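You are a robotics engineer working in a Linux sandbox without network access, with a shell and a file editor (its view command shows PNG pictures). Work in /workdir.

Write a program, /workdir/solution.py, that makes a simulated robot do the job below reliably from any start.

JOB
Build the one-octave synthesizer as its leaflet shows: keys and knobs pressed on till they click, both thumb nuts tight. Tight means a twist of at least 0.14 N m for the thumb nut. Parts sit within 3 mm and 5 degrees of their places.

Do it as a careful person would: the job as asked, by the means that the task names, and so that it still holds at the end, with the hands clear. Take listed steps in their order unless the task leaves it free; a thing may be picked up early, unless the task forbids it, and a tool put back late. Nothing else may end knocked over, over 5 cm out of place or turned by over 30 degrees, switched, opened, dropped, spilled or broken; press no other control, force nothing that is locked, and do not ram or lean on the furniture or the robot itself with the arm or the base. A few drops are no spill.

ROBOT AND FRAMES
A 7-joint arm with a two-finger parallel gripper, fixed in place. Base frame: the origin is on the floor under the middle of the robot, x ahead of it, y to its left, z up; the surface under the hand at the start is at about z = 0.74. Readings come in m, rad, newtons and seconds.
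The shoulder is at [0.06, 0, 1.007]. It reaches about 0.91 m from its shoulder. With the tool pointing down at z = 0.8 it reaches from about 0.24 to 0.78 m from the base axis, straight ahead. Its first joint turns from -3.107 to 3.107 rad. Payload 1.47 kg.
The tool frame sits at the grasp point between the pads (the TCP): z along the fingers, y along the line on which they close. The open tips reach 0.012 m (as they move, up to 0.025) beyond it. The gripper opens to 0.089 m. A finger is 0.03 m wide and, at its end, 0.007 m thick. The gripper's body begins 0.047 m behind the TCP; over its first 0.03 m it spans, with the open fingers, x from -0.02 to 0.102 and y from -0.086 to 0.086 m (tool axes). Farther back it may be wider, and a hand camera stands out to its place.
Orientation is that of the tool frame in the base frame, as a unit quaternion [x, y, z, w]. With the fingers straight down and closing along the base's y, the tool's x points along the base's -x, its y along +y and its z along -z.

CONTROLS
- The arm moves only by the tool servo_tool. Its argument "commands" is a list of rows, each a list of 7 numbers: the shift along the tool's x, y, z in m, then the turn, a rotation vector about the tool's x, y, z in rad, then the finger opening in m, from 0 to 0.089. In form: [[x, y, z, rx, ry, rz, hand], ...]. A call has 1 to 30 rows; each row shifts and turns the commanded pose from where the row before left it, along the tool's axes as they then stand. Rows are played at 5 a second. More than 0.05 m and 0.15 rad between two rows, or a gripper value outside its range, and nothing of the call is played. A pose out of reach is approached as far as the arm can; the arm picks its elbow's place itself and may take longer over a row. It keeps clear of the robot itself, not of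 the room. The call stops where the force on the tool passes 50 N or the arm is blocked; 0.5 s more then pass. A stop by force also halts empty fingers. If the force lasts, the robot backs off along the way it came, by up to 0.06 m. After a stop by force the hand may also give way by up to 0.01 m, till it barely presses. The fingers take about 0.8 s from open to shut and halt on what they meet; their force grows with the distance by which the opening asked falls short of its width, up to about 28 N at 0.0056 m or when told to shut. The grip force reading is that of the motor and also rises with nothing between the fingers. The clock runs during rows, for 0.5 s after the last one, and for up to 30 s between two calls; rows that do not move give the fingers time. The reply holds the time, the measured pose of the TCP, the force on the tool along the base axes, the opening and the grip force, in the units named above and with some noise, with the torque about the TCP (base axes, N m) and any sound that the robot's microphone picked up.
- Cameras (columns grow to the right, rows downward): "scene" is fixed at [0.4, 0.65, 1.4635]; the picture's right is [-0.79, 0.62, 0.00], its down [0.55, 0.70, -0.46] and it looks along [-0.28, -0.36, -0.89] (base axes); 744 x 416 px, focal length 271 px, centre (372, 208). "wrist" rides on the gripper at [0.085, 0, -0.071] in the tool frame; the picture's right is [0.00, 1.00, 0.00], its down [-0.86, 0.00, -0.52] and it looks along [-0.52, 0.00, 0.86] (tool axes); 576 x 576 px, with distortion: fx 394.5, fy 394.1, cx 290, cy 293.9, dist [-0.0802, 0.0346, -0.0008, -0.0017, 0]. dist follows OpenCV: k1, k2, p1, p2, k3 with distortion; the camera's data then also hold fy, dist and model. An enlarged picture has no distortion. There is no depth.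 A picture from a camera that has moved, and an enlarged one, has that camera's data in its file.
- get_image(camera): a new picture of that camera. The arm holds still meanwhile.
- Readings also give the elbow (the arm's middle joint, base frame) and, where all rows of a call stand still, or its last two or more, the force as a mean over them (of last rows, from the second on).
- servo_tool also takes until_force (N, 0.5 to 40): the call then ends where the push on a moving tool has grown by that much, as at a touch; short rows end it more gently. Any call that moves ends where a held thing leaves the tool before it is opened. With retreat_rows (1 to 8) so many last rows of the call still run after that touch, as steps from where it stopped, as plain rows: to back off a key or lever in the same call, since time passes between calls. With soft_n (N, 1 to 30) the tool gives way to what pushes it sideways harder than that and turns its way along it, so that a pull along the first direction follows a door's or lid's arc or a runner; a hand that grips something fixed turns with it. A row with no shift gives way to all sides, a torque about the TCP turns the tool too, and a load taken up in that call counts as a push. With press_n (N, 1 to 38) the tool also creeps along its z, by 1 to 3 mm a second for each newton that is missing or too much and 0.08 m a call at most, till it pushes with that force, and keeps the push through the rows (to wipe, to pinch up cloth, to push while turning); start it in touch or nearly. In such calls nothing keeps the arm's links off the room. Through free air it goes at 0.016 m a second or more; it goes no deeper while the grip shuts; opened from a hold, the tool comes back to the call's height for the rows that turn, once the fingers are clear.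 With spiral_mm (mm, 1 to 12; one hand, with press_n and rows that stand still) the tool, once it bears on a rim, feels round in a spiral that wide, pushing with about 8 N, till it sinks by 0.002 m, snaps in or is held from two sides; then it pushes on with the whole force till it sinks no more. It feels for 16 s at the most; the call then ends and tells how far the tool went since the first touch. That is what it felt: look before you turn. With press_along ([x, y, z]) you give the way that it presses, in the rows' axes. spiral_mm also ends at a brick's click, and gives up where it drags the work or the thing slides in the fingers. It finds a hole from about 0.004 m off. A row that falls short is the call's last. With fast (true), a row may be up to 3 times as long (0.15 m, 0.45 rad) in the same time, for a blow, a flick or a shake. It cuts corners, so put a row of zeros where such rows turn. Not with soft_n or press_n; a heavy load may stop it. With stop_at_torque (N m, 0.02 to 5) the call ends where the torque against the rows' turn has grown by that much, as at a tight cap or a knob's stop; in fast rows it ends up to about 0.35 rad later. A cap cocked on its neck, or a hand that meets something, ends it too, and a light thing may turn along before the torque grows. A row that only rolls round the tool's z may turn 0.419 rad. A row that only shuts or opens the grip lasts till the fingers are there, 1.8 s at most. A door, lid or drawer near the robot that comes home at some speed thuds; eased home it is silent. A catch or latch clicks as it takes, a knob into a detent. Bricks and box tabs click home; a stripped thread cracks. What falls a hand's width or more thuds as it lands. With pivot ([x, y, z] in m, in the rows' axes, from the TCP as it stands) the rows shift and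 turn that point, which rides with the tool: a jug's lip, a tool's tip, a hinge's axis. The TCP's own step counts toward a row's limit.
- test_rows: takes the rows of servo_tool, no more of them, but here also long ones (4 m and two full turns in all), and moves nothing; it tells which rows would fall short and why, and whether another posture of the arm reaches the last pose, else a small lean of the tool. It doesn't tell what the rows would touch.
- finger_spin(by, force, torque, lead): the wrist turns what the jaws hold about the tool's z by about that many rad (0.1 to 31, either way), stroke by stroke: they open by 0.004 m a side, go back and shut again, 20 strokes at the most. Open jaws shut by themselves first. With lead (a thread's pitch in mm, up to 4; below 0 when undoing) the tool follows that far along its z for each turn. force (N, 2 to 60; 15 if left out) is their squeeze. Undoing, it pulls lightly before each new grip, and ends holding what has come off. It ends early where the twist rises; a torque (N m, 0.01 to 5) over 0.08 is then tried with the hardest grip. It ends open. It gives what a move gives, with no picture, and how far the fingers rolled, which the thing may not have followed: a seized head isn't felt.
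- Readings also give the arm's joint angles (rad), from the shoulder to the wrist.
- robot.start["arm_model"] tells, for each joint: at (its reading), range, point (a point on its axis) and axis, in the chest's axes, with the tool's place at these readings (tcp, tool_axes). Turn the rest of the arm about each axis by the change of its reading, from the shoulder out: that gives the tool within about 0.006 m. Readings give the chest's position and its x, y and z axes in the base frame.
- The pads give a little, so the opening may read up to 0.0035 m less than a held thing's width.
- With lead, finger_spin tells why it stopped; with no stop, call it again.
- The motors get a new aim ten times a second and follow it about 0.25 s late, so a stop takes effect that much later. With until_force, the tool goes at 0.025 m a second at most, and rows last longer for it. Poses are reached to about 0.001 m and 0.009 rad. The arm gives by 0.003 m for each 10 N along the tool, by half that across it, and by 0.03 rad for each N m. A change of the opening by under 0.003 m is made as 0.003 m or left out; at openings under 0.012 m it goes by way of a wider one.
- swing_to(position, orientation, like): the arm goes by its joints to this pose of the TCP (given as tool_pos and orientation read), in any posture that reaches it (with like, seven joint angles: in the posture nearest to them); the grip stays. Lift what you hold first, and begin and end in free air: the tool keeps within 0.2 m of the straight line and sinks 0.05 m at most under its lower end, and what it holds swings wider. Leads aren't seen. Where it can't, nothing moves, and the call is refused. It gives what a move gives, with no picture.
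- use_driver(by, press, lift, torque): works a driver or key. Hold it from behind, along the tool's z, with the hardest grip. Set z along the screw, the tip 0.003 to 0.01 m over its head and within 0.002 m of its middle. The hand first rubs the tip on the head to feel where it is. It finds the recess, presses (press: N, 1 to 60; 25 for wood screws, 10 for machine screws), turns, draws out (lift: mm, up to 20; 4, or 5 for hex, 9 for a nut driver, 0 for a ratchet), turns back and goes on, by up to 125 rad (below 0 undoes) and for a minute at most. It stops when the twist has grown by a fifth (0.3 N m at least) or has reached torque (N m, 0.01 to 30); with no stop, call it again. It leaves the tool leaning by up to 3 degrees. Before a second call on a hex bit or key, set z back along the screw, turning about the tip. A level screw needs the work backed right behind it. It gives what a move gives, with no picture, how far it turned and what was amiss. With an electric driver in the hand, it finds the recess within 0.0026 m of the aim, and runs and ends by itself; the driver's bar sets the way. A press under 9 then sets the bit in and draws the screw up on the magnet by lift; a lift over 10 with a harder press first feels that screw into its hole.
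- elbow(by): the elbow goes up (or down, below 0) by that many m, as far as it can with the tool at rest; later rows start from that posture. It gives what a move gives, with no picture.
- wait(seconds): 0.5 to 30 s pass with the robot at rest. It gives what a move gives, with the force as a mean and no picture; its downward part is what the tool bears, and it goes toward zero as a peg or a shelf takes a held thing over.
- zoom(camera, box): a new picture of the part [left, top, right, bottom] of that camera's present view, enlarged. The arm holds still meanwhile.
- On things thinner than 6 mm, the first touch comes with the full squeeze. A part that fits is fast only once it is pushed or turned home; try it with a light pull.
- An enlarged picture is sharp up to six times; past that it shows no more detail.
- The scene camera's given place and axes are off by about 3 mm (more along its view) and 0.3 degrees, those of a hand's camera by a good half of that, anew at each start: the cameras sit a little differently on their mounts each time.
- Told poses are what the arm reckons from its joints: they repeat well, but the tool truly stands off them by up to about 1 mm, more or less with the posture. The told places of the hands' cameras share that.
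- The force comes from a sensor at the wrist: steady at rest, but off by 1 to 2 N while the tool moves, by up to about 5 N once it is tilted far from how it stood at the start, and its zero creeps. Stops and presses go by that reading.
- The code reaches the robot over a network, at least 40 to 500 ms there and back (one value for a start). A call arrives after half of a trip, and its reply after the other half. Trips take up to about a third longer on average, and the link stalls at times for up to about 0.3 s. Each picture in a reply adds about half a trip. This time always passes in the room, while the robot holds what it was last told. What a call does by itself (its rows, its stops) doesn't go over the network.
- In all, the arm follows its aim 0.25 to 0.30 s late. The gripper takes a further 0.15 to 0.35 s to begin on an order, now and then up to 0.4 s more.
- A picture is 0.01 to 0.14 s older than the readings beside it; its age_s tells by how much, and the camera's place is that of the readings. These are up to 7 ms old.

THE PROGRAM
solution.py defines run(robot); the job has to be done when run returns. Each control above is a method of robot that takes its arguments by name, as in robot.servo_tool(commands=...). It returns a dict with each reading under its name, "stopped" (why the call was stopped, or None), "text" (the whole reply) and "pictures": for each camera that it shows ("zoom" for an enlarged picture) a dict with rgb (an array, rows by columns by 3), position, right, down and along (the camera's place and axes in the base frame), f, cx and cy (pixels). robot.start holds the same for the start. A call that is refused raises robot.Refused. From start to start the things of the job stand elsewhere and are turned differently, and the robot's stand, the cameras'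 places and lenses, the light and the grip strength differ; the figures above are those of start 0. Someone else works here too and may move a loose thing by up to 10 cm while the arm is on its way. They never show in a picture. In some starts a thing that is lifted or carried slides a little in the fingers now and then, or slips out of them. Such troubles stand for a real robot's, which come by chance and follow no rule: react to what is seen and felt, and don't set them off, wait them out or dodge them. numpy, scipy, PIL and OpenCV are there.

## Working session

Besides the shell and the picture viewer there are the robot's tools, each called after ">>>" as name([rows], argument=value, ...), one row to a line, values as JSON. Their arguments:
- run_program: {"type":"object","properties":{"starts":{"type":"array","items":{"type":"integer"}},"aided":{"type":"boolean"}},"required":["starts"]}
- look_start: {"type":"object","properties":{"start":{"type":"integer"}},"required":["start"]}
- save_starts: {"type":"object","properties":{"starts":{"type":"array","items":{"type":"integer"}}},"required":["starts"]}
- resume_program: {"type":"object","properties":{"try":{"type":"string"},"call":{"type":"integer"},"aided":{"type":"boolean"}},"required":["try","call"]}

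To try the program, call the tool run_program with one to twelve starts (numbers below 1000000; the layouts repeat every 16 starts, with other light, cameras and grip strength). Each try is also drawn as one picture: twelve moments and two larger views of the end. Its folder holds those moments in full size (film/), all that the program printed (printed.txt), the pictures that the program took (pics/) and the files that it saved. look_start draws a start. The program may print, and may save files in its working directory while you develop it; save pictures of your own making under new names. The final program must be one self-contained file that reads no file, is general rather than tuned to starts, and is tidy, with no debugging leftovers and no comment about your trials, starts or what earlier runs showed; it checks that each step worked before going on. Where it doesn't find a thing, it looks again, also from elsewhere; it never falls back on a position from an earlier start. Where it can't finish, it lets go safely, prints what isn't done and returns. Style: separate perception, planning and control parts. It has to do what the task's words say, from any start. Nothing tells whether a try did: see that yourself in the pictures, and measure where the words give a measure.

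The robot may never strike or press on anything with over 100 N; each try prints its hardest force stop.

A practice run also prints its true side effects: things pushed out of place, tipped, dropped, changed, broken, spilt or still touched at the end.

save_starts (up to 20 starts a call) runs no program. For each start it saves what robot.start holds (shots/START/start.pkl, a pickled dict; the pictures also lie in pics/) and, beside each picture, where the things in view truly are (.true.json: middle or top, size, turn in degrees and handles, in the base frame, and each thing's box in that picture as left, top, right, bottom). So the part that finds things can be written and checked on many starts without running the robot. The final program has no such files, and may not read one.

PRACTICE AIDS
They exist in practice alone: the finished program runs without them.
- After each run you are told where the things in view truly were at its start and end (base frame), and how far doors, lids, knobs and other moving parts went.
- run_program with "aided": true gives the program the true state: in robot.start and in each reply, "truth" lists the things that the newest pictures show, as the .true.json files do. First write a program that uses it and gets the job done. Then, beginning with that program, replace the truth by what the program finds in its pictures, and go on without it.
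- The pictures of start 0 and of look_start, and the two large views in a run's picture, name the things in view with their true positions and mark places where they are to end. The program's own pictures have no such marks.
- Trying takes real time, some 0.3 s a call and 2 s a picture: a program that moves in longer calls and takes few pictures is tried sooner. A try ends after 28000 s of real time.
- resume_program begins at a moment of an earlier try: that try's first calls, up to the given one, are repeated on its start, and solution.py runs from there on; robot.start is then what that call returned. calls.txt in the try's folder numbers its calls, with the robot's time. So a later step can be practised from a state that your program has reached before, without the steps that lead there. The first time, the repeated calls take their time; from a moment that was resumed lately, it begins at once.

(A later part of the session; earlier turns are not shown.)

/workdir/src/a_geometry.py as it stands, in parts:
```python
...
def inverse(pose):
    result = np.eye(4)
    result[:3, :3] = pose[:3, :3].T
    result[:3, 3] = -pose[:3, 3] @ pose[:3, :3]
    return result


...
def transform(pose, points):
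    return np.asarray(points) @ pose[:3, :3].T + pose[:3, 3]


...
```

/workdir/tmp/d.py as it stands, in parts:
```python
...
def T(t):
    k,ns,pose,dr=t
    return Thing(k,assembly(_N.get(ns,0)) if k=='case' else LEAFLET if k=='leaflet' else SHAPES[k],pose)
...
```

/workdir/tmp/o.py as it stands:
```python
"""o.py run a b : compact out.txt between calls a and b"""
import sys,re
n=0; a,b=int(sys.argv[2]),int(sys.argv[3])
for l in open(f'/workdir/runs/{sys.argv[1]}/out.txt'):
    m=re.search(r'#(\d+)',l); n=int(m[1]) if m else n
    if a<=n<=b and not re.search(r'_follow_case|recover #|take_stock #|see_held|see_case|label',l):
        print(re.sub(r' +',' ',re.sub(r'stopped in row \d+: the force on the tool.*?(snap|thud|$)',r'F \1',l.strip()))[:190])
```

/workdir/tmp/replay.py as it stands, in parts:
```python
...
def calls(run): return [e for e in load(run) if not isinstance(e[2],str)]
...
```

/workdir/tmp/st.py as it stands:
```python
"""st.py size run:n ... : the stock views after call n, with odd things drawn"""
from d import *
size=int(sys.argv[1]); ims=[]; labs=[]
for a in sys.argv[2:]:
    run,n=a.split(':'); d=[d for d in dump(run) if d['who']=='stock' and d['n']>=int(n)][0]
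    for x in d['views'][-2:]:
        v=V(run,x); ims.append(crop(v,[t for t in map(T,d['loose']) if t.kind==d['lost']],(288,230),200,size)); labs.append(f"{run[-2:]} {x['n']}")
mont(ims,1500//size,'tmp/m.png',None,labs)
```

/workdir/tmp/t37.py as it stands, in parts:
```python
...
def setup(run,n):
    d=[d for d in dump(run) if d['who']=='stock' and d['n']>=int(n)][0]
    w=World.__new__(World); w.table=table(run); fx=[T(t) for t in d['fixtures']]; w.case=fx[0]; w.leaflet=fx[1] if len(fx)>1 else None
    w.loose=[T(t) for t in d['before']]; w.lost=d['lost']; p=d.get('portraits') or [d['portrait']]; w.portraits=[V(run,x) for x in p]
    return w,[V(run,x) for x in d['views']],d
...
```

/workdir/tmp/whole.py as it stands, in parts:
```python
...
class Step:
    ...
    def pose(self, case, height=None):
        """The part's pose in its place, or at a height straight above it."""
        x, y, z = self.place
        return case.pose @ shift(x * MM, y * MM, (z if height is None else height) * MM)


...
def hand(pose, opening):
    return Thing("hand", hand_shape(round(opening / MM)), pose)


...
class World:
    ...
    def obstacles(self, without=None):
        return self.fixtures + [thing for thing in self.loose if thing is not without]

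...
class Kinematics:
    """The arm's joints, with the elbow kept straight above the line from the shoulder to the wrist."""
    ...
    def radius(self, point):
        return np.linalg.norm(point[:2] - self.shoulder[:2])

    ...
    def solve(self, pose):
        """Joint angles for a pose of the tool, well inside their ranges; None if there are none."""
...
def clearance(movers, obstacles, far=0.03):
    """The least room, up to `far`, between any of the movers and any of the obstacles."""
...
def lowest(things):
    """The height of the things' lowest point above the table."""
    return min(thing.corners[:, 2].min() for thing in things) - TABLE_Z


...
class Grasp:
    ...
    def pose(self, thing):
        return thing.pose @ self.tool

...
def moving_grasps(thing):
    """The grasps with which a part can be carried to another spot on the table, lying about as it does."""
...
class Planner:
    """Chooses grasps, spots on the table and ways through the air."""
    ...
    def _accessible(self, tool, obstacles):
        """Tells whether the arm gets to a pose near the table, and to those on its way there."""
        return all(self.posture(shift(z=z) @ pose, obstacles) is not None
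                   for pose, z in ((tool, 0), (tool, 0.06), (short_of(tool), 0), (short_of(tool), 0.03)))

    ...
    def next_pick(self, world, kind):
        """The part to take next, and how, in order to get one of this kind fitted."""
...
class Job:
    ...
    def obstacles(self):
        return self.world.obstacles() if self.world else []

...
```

>>> run_program(starts=[49,51,52,53], aided=true)

```text
start 49: the program ran to its end; ended at 2028 s after 1285 calls; force stops 0; side effects: none; picture: runs/024_start49/film.png
truly, at the start (base frame, m): knob panel middle [0.735, -0.035, 0.746], turned 115.0 degrees; black piano key middle [0.636, -0.094, 0.746], turned 57.0 degrees; black piano key middle [0.563, -0.035, 0.746], turned -45.0 degrees; black piano key middle [0.604, 0.315, 0.746], turned 77.0 degrees; black piano key middle [0.372, 0.141, 0.746], turned -29.0 degrees; black piano key middle [0.508, 0.038, 0.746], turned 117.0 degrees; white cf piano key middle [0.48, 0.557, 0.749], turned -40.0 degrees; white dga piano key middle [0.202, 0.401, 0.749], turned -44.0 degrees; white eb piano key middle [0.257, 0.226, 0.749], turned -131.0 degrees; white cf piano key middle [0.118, 0.423, 0.749], turned 95.0 degrees; white dga piano key middle [0.323, 0.544, 0.749], turned -25.0 degrees; white dga piano key middle [0.308, 0.341, 0.749], turned -42.0 degrees; white eb piano key middle [0.19, 0.593, 0.749], turned -40.0 degrees; white end piano key middle [0.261, 0.391, 0.749], turned -52.0 degrees; thumb nut middle [0.668, 0.261, 0.747], turned -157.0 degrees; thumb nut middle [0.545, 0.379, 0.747], turned 178.0 degrees
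truly, at the end (base frame, m): knob panel middle [0.496, 0.298, 0.781], turned -45.0 degrees; black piano key middle [0.481, 0.249, 0.77], turned -45.0 degrees; black piano key middle [0.464, 0.266, 0.77], turned -45.0 degrees; black piano key middle [0.497, 0.233, 0.77], turned -45.0 degrees; black piano key middle [0.414, 0.316, 0.77], turned -45.0 degrees; black piano key middle [0.431, 0.299, 0.77], turned -45.0 degrees; white cf piano key middle [0.391, 0.309, 0.765], turned -45.0 degrees; white dga piano key middle [0.457, 0.242, 0.765], turned -45.0 degrees; white eb piano key middle [0.424, 0.275, 0.765], turned -45.0 degrees; white cf piano key middle [0.44, 0.259, 0.765], turned -45.0 degrees; white dga piano key middle [0.474, 0.226, 0.765], turned -45.0 degrees; white dga piano key middle [0.407, 0.292, 0.765], turned -45.0 degrees; white eb piano key middle [0.49, 0.209, 0.765], turned -45.0 degrees; white end piano key middle [0.507, 0.192, 0.765], turned -45.0 degrees; thumb nut middle [0.563, 0.432, 0.747], turned 141.0 degrees; thumb nut middle [0.57, 0.39, 0.747], turned -30.0 degrees
left thumb nut: no thumb nut can be taken | left thumb nut: no thumb nut can be taken | left thumb nut: no thumb nut can be taken | Gave up: the left thumb nut can't be fitted | Not done: left thumb nut, right thumb nut, red knob, yellow knob, green knob, blue knob | cpu 457.03556393499997

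start 51: the program ran to its end; ended at 2284 s after 1421 calls; force stops 0; side effects: none; picture: runs/024_start51/film.png
truly, at the start (base frame, m): knob panel middle [0.58, 0.166, 0.746], turned -49.0 degrees; black piano key middle [0.262, 0.3, 0.746], turned 31.0 degrees; black piano key middle [0.569, 0.037, 0.746], turned 114.0 degrees; black piano key middle [0.809, 0.278, 0.746], turned -123.0 degrees; black piano key middle [0.703, 0.194, 0.746], turned -131.0 degrees; black piano key middle [0.708, 0.027, 0.746], turned -43.0 degrees; white cf piano key middle [0.336, 0.591, 0.749], turned -46.0 degrees; white dga piano key middle [0.135, 0.569, 0.749], turned -109.0 degrees; white eb piano key middle [0.221, 0.705, 0.749], turned -45.0 degrees; white cf piano key middle [0.055, 0.494, 0.749], turned -132.0 degrees; white dga piano key middle [0.292, 0.713, 0.749], turned -39.0 degrees; white dga piano key middle [0.373, 0.543, 0.749], turned -48.0 degrees; white eb piano key middle [0.301, 0.638, 0.749], turned -39.0 degrees; white end piano key middle [0.166, 0.427, 0.749], turned 153.0 degrees; thumb nut middle [0.407, 0.177, 0.747], turned -36.0 degrees; thumb nut middle [0.338, 0.224, 0.747], turned 161.0 degrees
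truly, at the end (base frame, m): knob panel middle [0.461, 0.401, 0.781], turned -46.0 degrees; black piano key middle [0.38, 0.421, 0.77], turned -46.0 degrees; black piano key middle [0.429, 0.371, 0.77], turned -46.0 degrees; black piano key middle [0.445, 0.354, 0.77], turned -46.0 degrees; black piano key middle [0.396, 0.404, 0.77], turned -46.0 degrees; black piano key middle [0.462, 0.337, 0.77], turned -46.0 degrees; white cf piano key middle [0.356, 0.414, 0.765], turned -46.0 degrees; white dga piano key middle [0.372, 0.398, 0.765], turned -46.0 degrees; white eb piano key middle [0.454, 0.313, 0.765], turned -46.0 degrees; white cf piano key middle [0.405, 0.364, 0.765], turned -46.0 degrees; white dga piano key middle [0.438, 0.33, 0.765], turned -46.0 degrees; white dga piano key middle [0.421, 0.347, 0.765], turned -46.0 degrees; white eb piano key middle [0.389, 0.381, 0.765], turned -46.0 degrees; white end piano key middle [0.471, 0.296, 0.765], turned -46.0 degrees; thumb nut middle [0.391, 0.482, 0.794], turned -56.0 degrees; thumb nut middle [0.539, 0.33, 0.794], turned -77.0 degrees
yellow knob: the yellow knob slipped out of the fingers | DROP green knob 1266 [ 21.  31. 107.] | green knob: the green knob slipped out of the fingers | green knob: the green knob isn't where it was seen | The synthesizer is built. | cpu 128.105160693

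start 52: the program ran to its end; ended at 2818 s after 1852 calls; force stops 1, the hardest at 50 N; side effects: none; picture: runs/024_start52/film.png
truly, at the start (base frame, m): knob panel middle [0.471, -0.444, 0.746], turned -92.0 degrees; black piano key middle [0.38, -0.525, 0.746], turned -108.0 degrees; black piano key middle [0.346, -0.383, 0.746], turned -162.0 degrees; black piano key middle [0.348, -0.297, 0.746], turned 102.0 degrees; black piano key middle [0.399, -0.438, 0.746], turned 176.0 degrees; black piano key middle [0.562, -0.531, 0.746], turned -30.0 degrees; white cf piano key middle [0.264, 0.007, 0.749], turned -176.0 degrees; white dga piano key middle [0.384, 0.269, 0.749], turned 66.0 degrees; white eb piano key middle [0.36, 0.009, 0.749], turned -87.0 degrees; white cf piano key middle [0.401, 0.104, 0.749], turned -92.0 degrees; white dga piano key middle [0.564, 0.157, 0.749], turned 10.0 degrees; white dga piano key middle [0.55, 0.033, 0.749], turned -98.0 degrees; white eb piano key middle [0.516, 0.266, 0.749], turned -105.0 degrees; white end piano key middle [0.443, 0.18, 0.749], turned 119.0 degrees; thumb nut middle [0.34, -0.217, 0.747], turned 142.0 degrees; thumb nut middle [0.296, -0.384, 0.747], turned 132.0 degrees
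truly, at the end (base frame, m): knob panel middle [0.508, -0.14, 0.781], turned -90.0 degrees; black piano key middle [0.465, -0.164, 0.77], turned -90.0 degrees; black piano key middle [0.464, -0.093, 0.77], turned -90.0 degrees; black piano key middle [0.464, -0.07, 0.77], turned -90.0 degrees; black piano key middle [0.464, -0.14, 0.77], turned -90.0 degrees; black piano key middle [0.465, -0.187, 0.77], turned -90.0 degrees; white cf piano key middle [0.443, -0.128, 0.765], turned -90.0 degrees; white dga piano key middle [0.443, -0.175, 0.765], turned -90.0 degrees; white eb piano key middle [0.443, -0.105, 0.765], turned -89.0 degrees; white cf piano key middle [0.442, -0.058, 0.765], turned -90.0 degrees; white dga piano key middle [0.443, -0.152, 0.765], turned -90.0 degrees; white dga piano key middle [0.442, -0.081, 0.765], turned -90.0 degrees; white eb piano key middle [0.443, -0.199, 0.765], turned -90.0 degrees; white end piano key middle [0.443, -0.222, 0.765], turned -90.0 degrees; thumb nut middle [0.516, -0.246, 0.794], turned -179.0 degrees; thumb nut middle [0.515, -0.033, 0.794], turned 110.0 degrees
green knob: the green knob slipped out of the fingers | green knob: no green knob can be taken | DROP blue knob 1728 [ 93.  22. 107.] | blue knob: the blue knob slipped out of the fingers | The synthesizer is built. | cpu 200.50400719299998

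start 53: the program ran to its end; ended at 2456 s after 1495 calls; force stops 0; side effects: none; picture: runs/024_start53/film.png
truly, at the start (base frame, m): knob panel middle [0.639, 0.132, 0.746], turned -48.0 degrees; black piano key middle [0.746, 0.147, 0.746], turned 3.0 degrees; black piano key middle [0.629, 0.013, 0.746], turned -71.0 degrees; black piano key middle [0.698, -0.044, 0.746], turned -34.0 degrees; black piano key middle [0.669, 0.31, 0.746], turned 168.0 degrees; black piano key middle [0.768, 0.262, 0.746], turned -19.0 degrees; white cf piano key middle [0.208, 0.663, 0.749], turned -47.0 degrees; white dga piano key middle [0.183, 0.445, 0.749], turned -41.0 degrees; white eb piano key middle [0.325, 0.279, 0.749], turned 43.0 degrees; white cf piano key middle [0.092, 0.519, 0.749], turned -81.0 degrees; white dga piano key middle [0.358, 0.642, 0.749], turned 28.0 degrees; white dga piano key middle [0.399, 0.503, 0.749], turned -44.0 degrees; white eb piano key middle [0.32, 0.531, 0.749], turned -63.0 degrees; white end piano key middle [0.282, 0.377, 0.749], turned -46.0 degrees; thumb nut middle [0.573, 0.389, 0.747], turned 14.0 degrees; thumb nut middle [0.27, 0.43, 0.747], turned 82.0 degrees
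truly, at the end (base frame, m): knob panel middle [0.492, 0.364, 0.781], turned -45.0 degrees; black piano key middle [0.476, 0.315, 0.77], turned -45.0 degrees; black piano key middle [0.41, 0.382, 0.77], turned -45.0 degrees; black piano key middle [0.493, 0.299, 0.77], turned -45.0 degrees; black piano key middle [0.427, 0.365, 0.77], turned -45.0 degrees; black piano key middle [0.46, 0.332, 0.77], turned -45.0 degrees; white cf piano key middle [0.436, 0.325, 0.765], turned -45.0 degrees; white dga piano key middle [0.453, 0.308, 0.765], turned -45.0 degrees; white eb piano key middle [0.419, 0.342, 0.765], turned -45.0 degrees; white cf piano key middle [0.386, 0.375, 0.765], turned -45.0 degrees; white dga piano key middle [0.469, 0.292, 0.765], turned -45.0 degrees; white dga piano key middle [0.403, 0.358, 0.765], turned -45.0 degrees; white eb piano key middle [0.486, 0.275, 0.765], turned -45.0 degrees; white end piano key middle [0.502, 0.258, 0.765], turned -45.0 degrees; thumb nut middle [0.571, 0.292, 0.794], turned -41.0 degrees; thumb nut middle [0.42, 0.443, 0.794], turned 33.0 degrees
blue knob: the blue knob slipped out of the fingers | DROP blue knob 1345 [ 51.  36. 129.] | blue knob: the blue knob slipped out of the fingers | blue knob: there is no free way | The synthesizer is built. | cpu 143.085224515
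```

```bash
cd /workdir && for s in 49 51 52 53; do echo "== $s"; grep -v '^ ' runs/024_start$s/out.txt | sed -n '/panel/,$p' | sed 's/ out of the fingers//; s/^[a-z ]*: //' | uniq -c | sed 's/^ *1 //' | tr '\n' '|'; echo; done; grep -n 'search\|stock.*views' runs/024_start49/out.txt | tail -75 | head -22 | cut -c1-230
```

```text
== 49
DROP panel 729 [ 31.  29. 105.]|the panel slipped|the thumb nut slipped|DROP thumb nut 832 [-85.  44. 106.]|      3 the thumb nut slipped|the fingers didn't get the thumb nut|      2 the thumb nut slipped|      2 the fingers didn't get the thumb nut|     18 no thumb nut can be taken|Gave up: the left thumb nut can't be fitted|Not done: left thumb nut, right thumb nut, red knob, yellow knob, green knob, blue knob|cpu 457.03556393499997|
== 51

== 52
DROP panel 741 [ 44.  29. 107.]|the panel slipped|the thumb nut slipped|DROP thumb nut 951 [-84.  24. 107.]|      2 the thumb nut slipped|DROP thumb nut 1150 [103.  12. 108.]|the thumb nut slipped|no red knob can be taken|DROP red knob 1345 [-41.  45. 105.]|the red knob slipped|the fingers met something beside the red knob|DROP yellow knob 1448 [-20.  17. 107.]|the yellow knob slipped|the fingers didn't get the yellow knob|the yellow knob slipped|the green knob slipped|no green knob can be taken|DROP blue knob 1728 [ 93.  22. 107.]|the blue knob slipped|The synthesizer is built.|cpu 200.50400719299998|
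== 53
DROP panel 769 [  9.  21. 106.]|the panel slipped|the fingers didn't get the panel|DROP thumb nut 875 [-97.  34. 107.]|the thumb nut slipped|      2 the fingers didn't get the thumb nut|DROP thumb nut 1033 [104.  28. 107.]|the thumb nut slipped|the blue knob slipped|DROP blue knob 1345 [ 51.  36. 129.]|the blue knob slipped|there is no free way|The synthesizer is built.|cpu 143.085224515|
24:    stock 11 views; missing {} extra {} lost None -> None odd [] cpu 22
89:    search [1.13, 1.13, 1.13, 1.13] <black key [633.6 -96.9 746.2] up[ 1. -0. -0.] y-42.3>
90:    stock 4 views; missing {} extra {} lost black key -> None odd [] cpu 8
253:    search [0.97, 0.96, 0.96, 0.96] <panel [617.4 270.9 746.2] up[ 0. -0.  1.] y27.7>
254:    stock 4 views; missing {} extra {} lost panel -> None odd [] cpu 7
279:    search [0.96, 0.95, 0.95, 0.95] <thumb nut [541.9 350.7 747.7] up[-0. -0. -1.] y-54.2>
280:    stock 4 views; missing {} extra {} lost thumb nut -> None odd ['<thumb nut [541.9 350.7 747.7] up[-0. -0. -1.] y-54.2>'] cpu 5
290:    search [0.9, 0.9, 0.9, 0.9] <thumb nut [375.1 442.1 750.7] up[-1. -0.  0.] y-109.6>
291:    stock 4 views; missing {} extra {} lost thumb nut -> None odd ['<thumb nut [541.9 350.7 747.7] up[-0. -0. -1.] y-54.2>', '<thumb nut [375.1 442.1 750.7] up[-1. -0.  0.] y-109.6>'] cpu 5
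300:    search [0.93, 0.93, 0.93, 0.93] <thumb nut [443.1 433.5 750.7] up[-1. -0.  0.] y-12.4>
301:    stock 4 views; missing {} extra {} lost thumb nut -> None odd ['<thumb nut [541.9 350.7 747.7] up[-0. -0. -1.] y-54.2>', '<thumb nut [443.1 433.5 750.7] up[-1. -0.  0.] y-12.4>'] cpu 4
315:    search [0.98, 0.98, 0.96, 0.96] <thumb nut [558.1 398.7 750.7] up[ 0. -1.  0.] y-108.4>
316:    stock 4 views; missing {} extra {} lost thumb nut -> None odd ['<thumb nut [443.1 433.5 750.7] up[-1. -0.  0.] y-12.4>', '<thumb nut [558.1 398.7 750.7] up[ 0. -1.  0.] y-108.4>'] cpu 5
325:    search [0.87, 0.87, 0.87, 0.86] <thumb nut [555.8 413.7 750.7] up[ 1.  0. -0.] y-16.4>
326:    stock 4 views; missing {} extra {} lost thumb nut -> None odd ['<thumb nut [443.1 433.5 750.7] up[-1. -0.  0.] y-12.4>', '<thumb nut [555.8 413.7 750.7] up[ 1.  0. -0.] y-16.4>'] cpu 7
340:    search [0.52, 0.52, 0.51, 0.5] <thumb nut [564.9 430.  747.7] up[-0.  0.  1.] y-48.0>
341:    stock 4 views; missing {} extra {} lost thumb nut -> None odd ['<thumb nut [555.8 413.7 750.7] up[ 1.  0. -0.] y-16.4>'] cpu 8
354:    search [0.97, 0.97, 0.97, 0.96] <thumb nut [572.5 374.5 747.7] up[ 0.  0. -1.] y-159.8>
355:    stock 4 views; missing {} extra {} lost thumb nut -> None odd ['<thumb nut [572.5 374.5 747.7] up[ 0.  0. -1.] y-159.8>'] cpu 9
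364:    search [0.99, 0.98, 0.98, 0.97] <thumb nut [570.8 385.1 747.7] up[-0. -0. -1.] y-158.3>
365:    stock 4 views; missing {} extra {} lost thumb nut -> None odd ['<thumb nut [570.8 385.1 747.7] up[-0. -0. -1.] y-158.3>'] cpu 8
374:    search [0.95, 0.95, 0.95, 0.94] <thumb nut [569.7 389.7 747.7] up[ 0. -0. -1.] y-1.1>
```

```bash
cd /workdir && python3 tmp/o.py 024_start49 790 1060 | grep -v '^search\|^stock' | cut -c1-140 | head -90
```

```text
pick #796 <thumb nut [543.6 379. 747.7] up[0. 0. 1.] y90.0> <w21.0 o37 c0.00 k0>
fit #800 inspect thumb nut s1.00 mm[ 0.3 -0.1 0. ] deg[0. 0. 0.]
fit #805 see_gripped thumb nut s1.00 mm[-0.2 -0.3 0. ] deg[0. 0. 0.]
#806 servo_tool t1086.4 z64.9 F[0.1, 0.2, -0.3] w0.0 stopped in row 2: the held thing left the too
left thumb nut: the thumb nut slipped out of the fingers
pick #820 <thumb nut [671.4 262.1 747.7] up[0. 0. 1.] y90.0> <w21.0 o37 c0.00 k0>
fit #824 inspect thumb nut s0.97 mm[-0.2 -0.3 0. ] deg[0. 0. 0.]
fit #829 see_gripped thumb nut s0.97 mm[-0.3 -0.2 0. ] deg[0. 0. 0.]
lower_into_place #830 left thumb nut
DROP thumb nut 832 [-85. 44. 106.]
left thumb nut: the thumb nut slipped out of the fingers
pick #848 <thumb nut [375.1 442.1 750.7] up[-1. -0. 0.] y-109.6> <w21.0 o37 c1.00 k0>
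fit #852 inspect thumb nut s0.95 mm[0.7 1.4 0. ] deg[-0. -0. -1.]
fit #858 see_gripped thumb nut s0.79 mm[1.3 1.1 0. ] deg[-0. 0. -0.1]
#859 servo_tool t1160.7 z66.4 F[0.7, -0.1, -0.1] w0.0 stopped in row 2: the held thing left the too
left thumb nut: the thumb nut slipped out of the fingers
pick #873 <thumb nut [541.9 350.7 747.7] up[-0. -0. -1.] y-54.2> <w20.9 o37 c2.00 k0>
fit #877 inspect thumb nut s0.89 mm[ 0.1 -0.4 0. ] deg[0. 0. 0.]
fit #882 see_gripped thumb nut s0.94 mm[-0.2 0.1 0. ] deg[0. 0. 0.]
put_down #883
pick #889 <thumb nut [569.3 353.2 747.7] up[ 0. 0. -1.] y-114.7> <w20.6 o37 c1.00 k0>
fit #893 inspect thumb nut s0.98 mm[0.1 0.4 0. ] deg[-0. -0. 0.]
fit #898 see_gripped thumb nut s0.89 mm[-1.1 0.7 0. ] deg[ 0. -0. -0.]
put_down #899
#901 swing_to t1220.2 z124.3 F[-0.6, -0.3, -0.2] w0.0 the held thing left the tool; the commanded p thud
left thumb nut: the thumb nut slipped out of the fingers
pick #915 <thumb nut [558.1 398.7 750.7] up[ 0. -1. 0.] y-108.4> <w21.0 o37 c1.00 k0>
fit #919 inspect thumb nut s0.92 mm[ 1. -0.1 0. ] deg[-0. -0. -0.2]
#922 servo_tool t1250.9 z32.2 F[0.5, 0.0, 0.8] w0.0 stopped in row 1: the held thing left the too
fit #924 see_gripped thumb nut s0.00 mm[-0. -0. 0.] deg[0. 0. 0.]
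left thumb nut: the fingers didn't get the thumb nut
pick #940 <thumb nut [443.1 433.5 750.7] up[-1. -0. 0.] y-12.4> <w21.0 o37 c2.00 k0>
fit #944 inspect thumb nut s0.93 mm[0.6 0.5 0. ] deg[ 0. 0. -0.7]
fit #949 see_gripped thumb nut s0.97 mm[ 0.4 -0.2 0. ] deg[-0. -0. 0.]
put_down #950
pick #956 <thumb nut [471. 423. 750.7] up[-1. -0. -0.] y170.0> <w21.0 o37 c1.00 k0>
fit #964 inspect thumb nut s1.00 mm[0.5 0.9 0. ] deg[0. 0. 0.3]
fit #969 see_gripped thumb nut s1.00 mm[ 0.3 -1. 0. ] deg[ 0. -0. -0.1]
put_down #970
#972 swing_to t1325.3 z123.3 F[0.3, 1.4, 0.3] w0.0 the held thing left the tool; the commanded p thud
left thumb nut: the thumb nut slipped out of the fingers
pick #986 <thumb nut [555.8 413.7 750.7] up[ 1. 0. -0.] y-16.4> <w21.0 o37 c2.60 k0>
fit #990 inspect thumb nut s0.91 mm[1.4 0.1 0. ] deg[ 0. 0. -0.5]
fit #995 see_gripped thumb nut s0.87 mm[0.1 0.1 0. ] deg[-0. -0. -0.]
put_down #996
pick #1002 <thumb nut [551.7 377.4 750.7] up[ 1. -0. 0.] y-110.0> <w21.0 o37 c1.00 k0>
fit #1006 inspect thumb nut s0.97 mm[-0.1 -1.5 0. ] deg[0. 0. 0.4]
fit #1011 see_gripped thumb nut s0.87 mm[ 0.4 0.5 -0. ] deg[ 0. -0. 0.]
#1012 servo_tool t1390.0 z66.0 F[0.0, 0.7, 0.3] w0.0 stopped in row 2: the held thing left the too
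left thumb nut: the thumb nut slipped out of the fingers
pick #1027 <thumb nut [572.5 374.5 747.7] up[ 0. 0. -1.] y-159.8> <w20.6 o37 c1.00 k0>
fit #1031 inspect thumb nut s0.98 mm[0.1 0.2 0. ] deg[0. 0. 0.]
#1034 servo_tool t1425.6 z31.5 F[0.4, 0.9, 0.7] w0.0 stopped in row 1: the held thing left the too
fit #1036 see_gripped thumb nut s0.00 mm[0. 0. 0.] deg[0. 0. 0.]
left thumb nut: the fingers didn't get the thumb nut
pick #1051 <thumb nut [570.8 385.1 747.7] up[-0. -0. -1.] y-158.3> <w20.6 o37 c1.00 k0>
fit #1055 inspect thumb nut s0.96 mm[-0.1 0.4 0. ] deg[ 0. 0. -0.]
#1058 servo_tool t1464.2 z34.0 F[-0.2, 0.8, 1.3] w0.0 stopped in row 1: the held thing left the too
fit #1060 see_gripped thumb nut s0.50 mm[0.6 1.1 0. ] deg[0. 0. 0.]
left thumb nut: the fingers didn't get the thumb nut
```

```bash
cd /workdir && python3 tmp/o.py 024_start49 1060 1135 | cut -c1-200 | head -24; python3 tmp/st.py 370 024_start49:940 024_start49:1027 024_start49:1075  024_start49:1110
```

```text
fit #1060 see_gripped thumb nut s0.50 mm[0.6 1.1 0. ] deg[0. 0. 0.]
left thumb nut: the fingers didn't get the thumb nut
search [0.95, 0.95, 0.95, 0.94] <thumb nut [569.7 389.7 747.7] up[ 0. -0. -1.] y-1.1>
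stock 4 views; missing {} extra {} lost thumb nut -> None odd ['<thumb nut [569.7 389.7 747.7] up[ 0. -0. -1.] y-1.1>'] cpu 9
left thumb nut: no thumb nut can be taken
search [0.94, 0.93, 0.93, 0.93] <thumb nut [569.7 389.5 747.7] up[ 0. -0. -1.] y-69.6>
stock 4 views; missing {} extra {} lost thumb nut -> None odd ['<thumb nut [569.7 389.5 747.7] up[ 0. -0. -1.] y-69.6>'] cpu 8
left thumb nut: no thumb nut can be taken
search [0.98, 0.98, 0.98, 0.98] <thumb nut [569.6 389.5 747.7] up[ 0. 0. -1.] y-87.7>
stock 4 views; missing {} extra {} lost thumb nut -> None odd ['<thumb nut [569.6 389.5 747.7] up[ 0. 0. -1.] y-87.7>'] cpu 8
left thumb nut: no thumb nut can be taken
search [0.98, 0.97, 0.97, 0.97] <thumb nut [569.6 389.4 747.7] up[ 0. 0. -1.] y171.9>
stock 4 views; missing {} extra {} lost thumb nut -> None odd ['<thumb nut [569.6 389.4 747.7] up[ 0. 0. -1.] y171.9>'] cpu 9
left thumb nut: no thumb nut can be taken
search [0.97, 0.97, 0.97, 0.97] <thumb nut [569.8 389.6 747.7] up[-0. 0. -1.] y-69.9>
stock 4 views; missing {} extra {} lost thumb nut -> None odd ['<thumb nut [569.8 389.6 747.7] up[-0. 0. -1.] y-69.9>'] cpu 9
left thumb nut: no thumb nut can be taken
search [0.98, 0.97, 0.97, 0.97] <thumb nut [569.8 389.5 747.7] up[-0. 0. -1.] y-69.7>
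stock 4 views; missing {} extra {} lost thumb nut -> None odd ['<thumb nut [569.8 389.5 747.7] up[-0. 0. -1.] y-69.7>'] cpu 9
left thumb nut: no thumb nut can be taken
```

View /workdir/tmp/m.png

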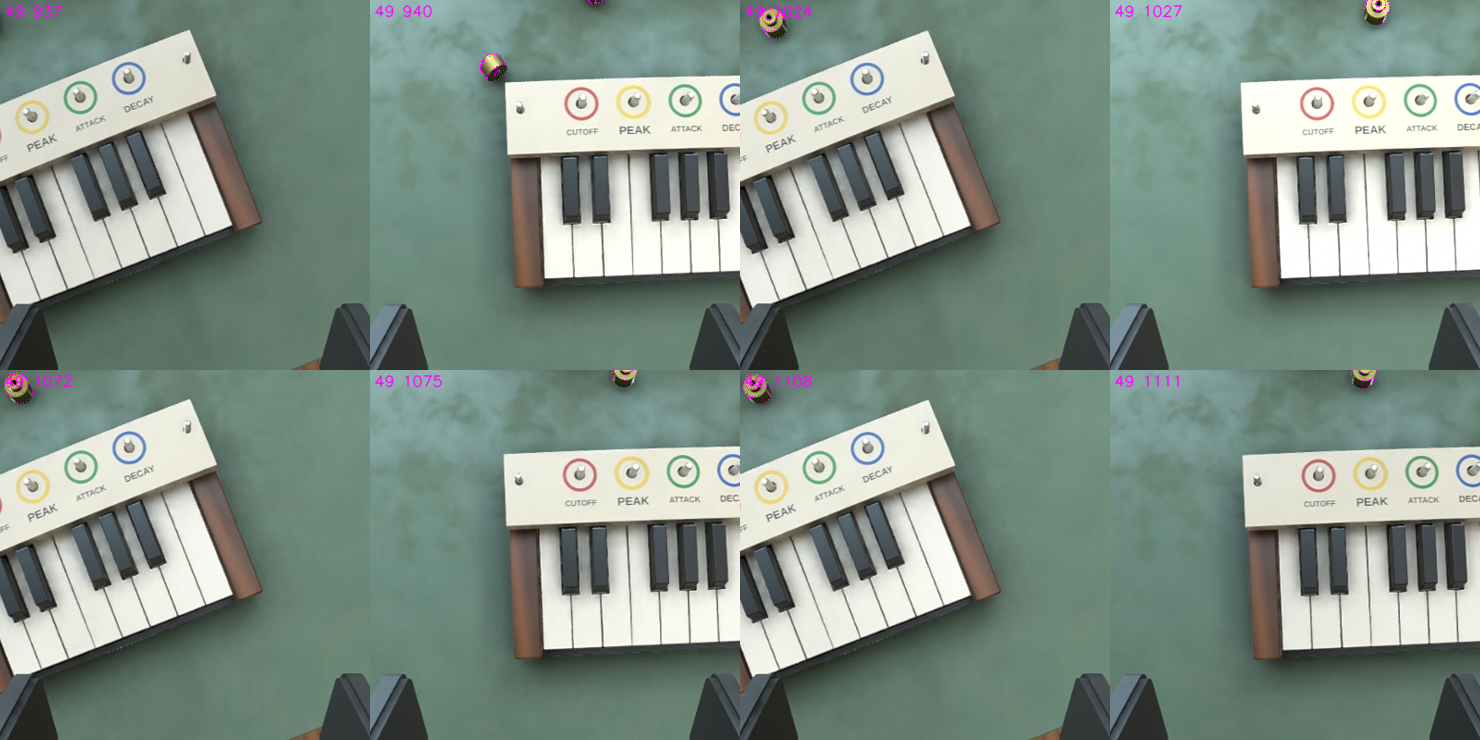

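```bash
cd /workdir && cat > tmp/t43.py <<'E'
from t37 import *
run,n=sys.argv[1].split(':')
w,vs,d=setup(run,n); w.loose=[T(t) for t in d['loose']]
K=Kinematics(R.calls(run)[0][2]); P=Planner(K,CAMT)
print('leaflet in case',(inverse(w.case.pose)@w.leaflet.pose)[:3,3]*1000)
for b in [t for t in w.loose if t.kind==d['lost']]:
    obs=w.obstacles(without=b)
    print('in leaflet frame',transform(inverse(w.leaflet.pose),b.centre)*1000,'radius',K.radius(b.centre),b.pose[2,:3],b.grounded)
    C=Counter()
    for g in moving_grasps(b):
        tool=g.pose(b); m=[hand(tool,g.width+0.009)]
        ok=(('low',lowest(m)>0.0005),('case',clearance(m,[w.case],0.01)>0.001),('leaf',clearance(m,[w.leaflet],0.01)>0.001),('loose',clearance(m,obs[2:],0.01)>0.001),('self',clearance(m,[b],0.01)>0.001),('ik',K.solve(tool) is not None),('acc',P._accessible(tool,obs)))
        C[tuple(k for k,v in ok if not v)]+=1
    for k,v in C.most_common(12): print('  ',k,v)
print(P.next_pick(w,d['lost']))
E
python3 tmp/t43.py 024_start49:1075 | cut -c1-200
```

```text
leaflet in case [ 79.895 181.41   -0.647]
in leaflet frame [-93.097 -40.266   7.5  ] radius 0.6418109132497536 [ 0. -0. -1.] True
   () 457
   ('leaf', 'ik', 'acc') 165
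   ('leaf',) 130
   ('loose',) 61
   ('ik', 'acc') 43
   ('case',) 42
   ('case', 'acc') 33
   ('leaf', 'loose', 'ik', 'acc') 27
   ('leaf', 'acc') 16
   ('acc',) 14
   ('leaf', 'loose') 11
   ('case', 'loose') 7
in leaflet frame [-124.247  -14.29     7.5  ] radius 0.6633963121850533 [-0.  0.  1.] True
   ('leaf',) 588
   ('leaf', 'ik', 'acc') 298
   ('leaf', 'acc') 63
   ('leaf', 'loose') 24
   ('case', 'leaf', 'acc') 13
   ('leaf', 'loose', 'ik', 'acc') 9
   ('case', 'leaf') 7
   ('case', 'acc') 5
   ('leaf', 'loose', 'acc') 4
   ('case',) 2
   ('case', 'leaf', 'loose', 'acc') 2
   ('case', 'loose') 1
(Thing(kind='thumb nut', shape=<whole.Shape object at 0x7f9671b82f10>, pose=array([[ 0.019,  1.   , -0.   ,  0.57 ],
       [ 1.   , -0.019,  0.   ,  0.39 ],
       [ 0.   , -0.   , -1.   ,  0.755],
       [ 0.   ,  0.   ,  0.   ,  1.   ]]), evidence=0.0), Grasp(tool=array([[ 0.499, -0.856,  0.134, -0.001],
       [ 0.827,  0.516,  0.222, -0.002],
       [-0.259, -0.   ,  0.966, -0.015],
       [ 0.   ,  0.   ,  0.   ,  1.   ]]), width=np.float64(0.020996153289625598), middle=array([-0.001, -0.001,  0.004]), cost=np.float64(2.3), up=array([ 0., -0., -1.]), skew=array([ 0., -0., -0.]),
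```

```bash
cd /workdir && python3 tmp/o.py 024_start52 741 1852 | grep -v 'see_gripped\|^put_down\|^lower_into\|^press_home\|^tighten\|^at #\|finger_spin\|w0.0 $\|w0.0 F $\|snap' | sed 's/stock . views; missing {} extra {} lost.*//; s/thumb nut/nut/g; s/ out of the fingers//; s/search \[\([0-9.]*\),[^]]*\]/search \1/' | grep . | cut -c1-130 | head -120
```

```text
search 0.98 <panel [ 581.3 -219.7 746.2] up[ 0. -0. 1.] y-2.7>
stock 4 views; missing {'red knob': 1} extra {} lost panel -> None odd [] cpu 9
survey #757
REFUSED swing_to it found no way there; nothing moved
REFUSED swing_to it found no way there; nothing moved
REFUSED swing_to it found no way there; nothing moved
REFUSED swing_to it found no way there; nothing moved
REFUSED swing_to it found no way there; nothing moved
REFUSED swing_to it found no way there; nothing moved
REFUSED swing_to it found no way there; nothing moved
REFUSED swing_to it found no way there; nothing moved
REFUSED swing_to it found no way there; nothing moved
stock 11 views; missing {'red knob': 1} extra {} lost None -> None odd [] cpu 3
pick #798 <panel [ 581. -219.6 746.2] up[0. 0. 1.] y-2.7> <w56.0 o72 c0.36 k0>
fit #803 inspect panel s0.88 mm[-0.5 1.7 0. ] deg[ 0. 0. -0.2]
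pick #815 <panel [ 488.4 -360.8 746.2] up[0. 0. 1.] y-50.0> <w56.0 o72 c0.00 k0>
fit #819 inspect panel s0.91 mm[-1.3 -3.7 0. ] deg[ 0. 0. -0.5]
pick #850 <nut [ 340. -218. 747.7] up[0. 0. 1.] y90.0> <w21.0 o37 c0.00 k0>
fit #854 inspect nut s0.97 mm[-0.9 1.5 0. ] deg[0. 0. 0.]
#860 servo_tool t1206.2 z64.7 F[-0.9, 0.0, -0.3] w0.0 stopped in row 2: the held thing left the too
left nut: the nut slipped
REFUSED swing_to it found no way there; nothing moved
REFUSED swing_to it found no way there; nothing moved
REFUSED swing_to it found no way there; nothing moved
REFUSED swing_to it found no way there; nothing moved
REFUSED swing_to it found no way there; nothing moved
REFUSED swing_to it found no way there; nothing moved
REFUSED swing_to it found no way there; nothing moved
REFUSED swing_to it found no way there; nothing moved
search 0.71 <nut [ 330.5 -198. 751.9] up[-0.72 0.69 -0.1 ] y134.6>
stock 4 views; missing {'red knob': 1} extra {} lost nut -> None odd ['<nut [ 330.5 -198. 751.9] up[-0.72 0.69 -0.1 ] y134.6>'] cp
survey #882
REFUSED swing_to it found no way there; nothing moved
REFUSED swing_to it found no way there; nothing moved
REFUSED swing_to it found no way there; nothing moved
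REFUSED swing_to it found no way there; nothing moved
REFUSED swing_to it found no way there; nothing moved
REFUSED swing_to it found no way there; nothing moved
REFUSED swing_to it found no way there; nothing moved
REFUSED swing_to it found no way there; nothing moved
REFUSED swing_to it found no way there; nothing moved
REFUSED swing_to it found no way there; nothing moved
stock 11 views; missing {'red knob': 1} extra {} lost None -> None odd ['<nut [ 330.5 -198. 751.9] up[-0.72 0.69 -0.1 ] y134.6>'] 
pick #923 <nut [ 330.5 -198. 751.9] up[-0.72 0.69 -0.1 ] y134.6> <w16.7 o33 c2.00 k0>
fit #927 inspect nut s0.99 mm[ 1. 0.2 -0.3] deg[ 3.1 -2.7 0.4]
pick #939 <nut [ 295.8 -382.9 747.7] up[0. 0. 1.] y90.0> <w21.0 o37 c0.00 k0>
fit #943 inspect nut s0.97 mm[-0.3 0.1 0. ] deg[0. 0. 0.]
DROP nut 951 [-84. 24. 107.]
left nut: the nut slipped
search 0.61 <nut [507.7 -89.8 795.4] up[ 0.07 -0.04 1. ] y-103.5>
stock 4 views; missing {'red knob': 1} extra {} lost nut -> None odd ['<nut [ 323.3 -183.4 750.7] up[-1. 0. -0.] y-169.8>', '<nut 
survey #967
stock 11 views; missing {'red knob': 1} extra {} lost None -> None odd ['<nut [ 323.3 -183.4 750.7] up[-1. 0. -0.] y-169.8>', '<nu
pick #1000 <nut [507.7 -89.8 795.4] up[ 0.07 -0.04 1. ] y-103.5> <w21.6 o31 c2.30 k0>
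fit #1004 inspect nut s0.97 mm[ 0.1 -0.4 -0.8] deg[-0.9 -2.6 -0. ]
pick #1015 <nut [583.1 -85.1 747.7] up[-0. -0. 1.] y-130.0> <w21.0 o37 c0.00 k0>
fit #1019 inspect nut s0.98 mm[-0.3 -0.4 0. ] deg[0. 0. 0.]
#1034 servo_tool t1431.6 z85.7 F[-1.0, -0.2, -0.1] w0.0202 F 
#1036 servo_tool t1440.2 z80.5 F[-6.7, 0.4, 2.4] w0.0202 stopped in row 2: it sank and bears again, or
pick #1059 <nut [ 323.3 -183.4 750.7] up[-1. 0. -0.] y-169.8> <w21.0 o37 c1.30 k0>
fit #1064 inspect nut s0.93 mm[ 2.9 1.8 -0. ] deg[-0. 0. -2.5]
#1074 servo_tool t1647.6 z40.2 F[-1.0, -0.3, -0.2] w0.0 stopped in row 6: the held thing left the too
right nut: the nut slipped
REFUSED swing_to it found no way there; nothing moved
REFUSED swing_to it found no way there; nothing moved
REFUSED swing_to it found no way there; nothing moved
REFUSED swing_to it found no way there; nothing moved
REFUSED swing_to it found no way there; nothing moved
REFUSED swing_to it found no way there; nothing moved
REFUSED swing_to it found no way there; nothing moved
REFUSED swing_to it found no way there; nothing moved
REFUSED swing_to it found no way there; nothing moved
search 0.84 <nut [ 312.7 -180. 747.7] up[-0. 0. 1.] y166.7>
stock 4 views; missing {'red knob': 1} extra {} lost nut -> None odd [] cpu 6
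survey #1097
REFUSED swing_to it found no way there; nothing moved
REFUSED swing_to it found no way there; nothing moved
REFUSED swing_to it found no way there; nothing moved
REFUSED swing_to it found no way there; nothing moved
REFUSED swing_to it found no way there; nothing moved
REFUSED swing_to it found no way there; nothing moved
REFUSED swing_to it found no way there; nothing moved
REFUSED swing_to it found no way there; nothing moved
REFUSED swing_to it found no way there; nothing moved
stock 11 views; missing {'red knob': 1} extra {} lost None -> None odd [] cpu 2
pick #1138 <nut [ 313. -180.8 747.7] up[0. 0. 1.] y90.0> <w21.0 o37 c0.00 k0>
fit #1142 inspect nut s1.00 mm[-1. 1.5 0. ] deg[0. 0. 0.]
DROP nut 1150 [103. 12. 108.]
right nut: the nut slipped
search 0.62 <nut [ 464.7 -234.4 784.8] up[-0.02 -0.11 0.99] y-145.0>
stock 4 views; missing {'red knob': 1} extra {} lost nut -> None odd ['<nut [ 464.7 -234.4 784.8] up[-0.02 -0.11 0.99] y-145.0>'] 
survey #1166
REFUSED swing_to it found no way there; nothing moved
REFUSED swing_to it found no way there; nothing moved
REFUSED swing_to it found no way there; nothing moved
REFUSED swing_to it found no way there; nothing moved
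REFUSED swing_to it found no way there; nothing moved
REFUSED swing_to it found no way there; nothing moved
REFUSED swing_to it found no way there; nothing moved
REFUSED swing_to it found no way there; nothing moved
REFUSED swing_to it found no way there; nothing moved
REFUSED swing_to it found no way there; nothing moved
stock 11 views; missing {'red knob': 1} extra {} lost None -> None odd ['<nut [ 464.7 -234.4 784.8] up[-0.02 -0.11 0.99] y-145.0>'
pick #1207 <nut [ 464.7 -234.4 784.8] up[-0.02 -0.11 0.99] y-145.0> <w21.3 o37 c2.30 k0>
fit #1211 inspect nut s0.76 mm[-0.1 -0.5 -1. ] deg[-1.2 2.4 -0.3]
pick #1222 <nut [ 461.3 -298.3 747.7] up[ 0. -0. 1.] y-170.0> <w21.0 o30 c0.00 k0>
fit #1228 inspect nut s0.98 mm[-2.2 0. 0. ] deg[0. 0. 0.]
#1243 servo_tool t1863.9 z86.8 F[-1.3, -0.6, 0.6] w0.0202 F 
#1245 servo_tool t1868.4 z80.8 F[-0.4, -1.2, 0.4] w0.0202 stopped in row 2: it sank and bears again, or
red knob: no red knob can be taken
survey #1269
REFUSED swing_to it found no way there; nothing moved
REFUSED swing_to it found no way there; nothing moved
REFUSED swing_to it found no way there; nothing moved
REFUSED swing_to it found no way there; nothing moved
REFUSED swing_to it found no way there; nothing moved
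REFUSED swing_to it found no way there; nothing moved
REFUSED swing_to it found no way there; nothing moved
REFUSED swing_to it found no way there; nothing moved
REFUSED swing_to it found no way there; nothing moved
```

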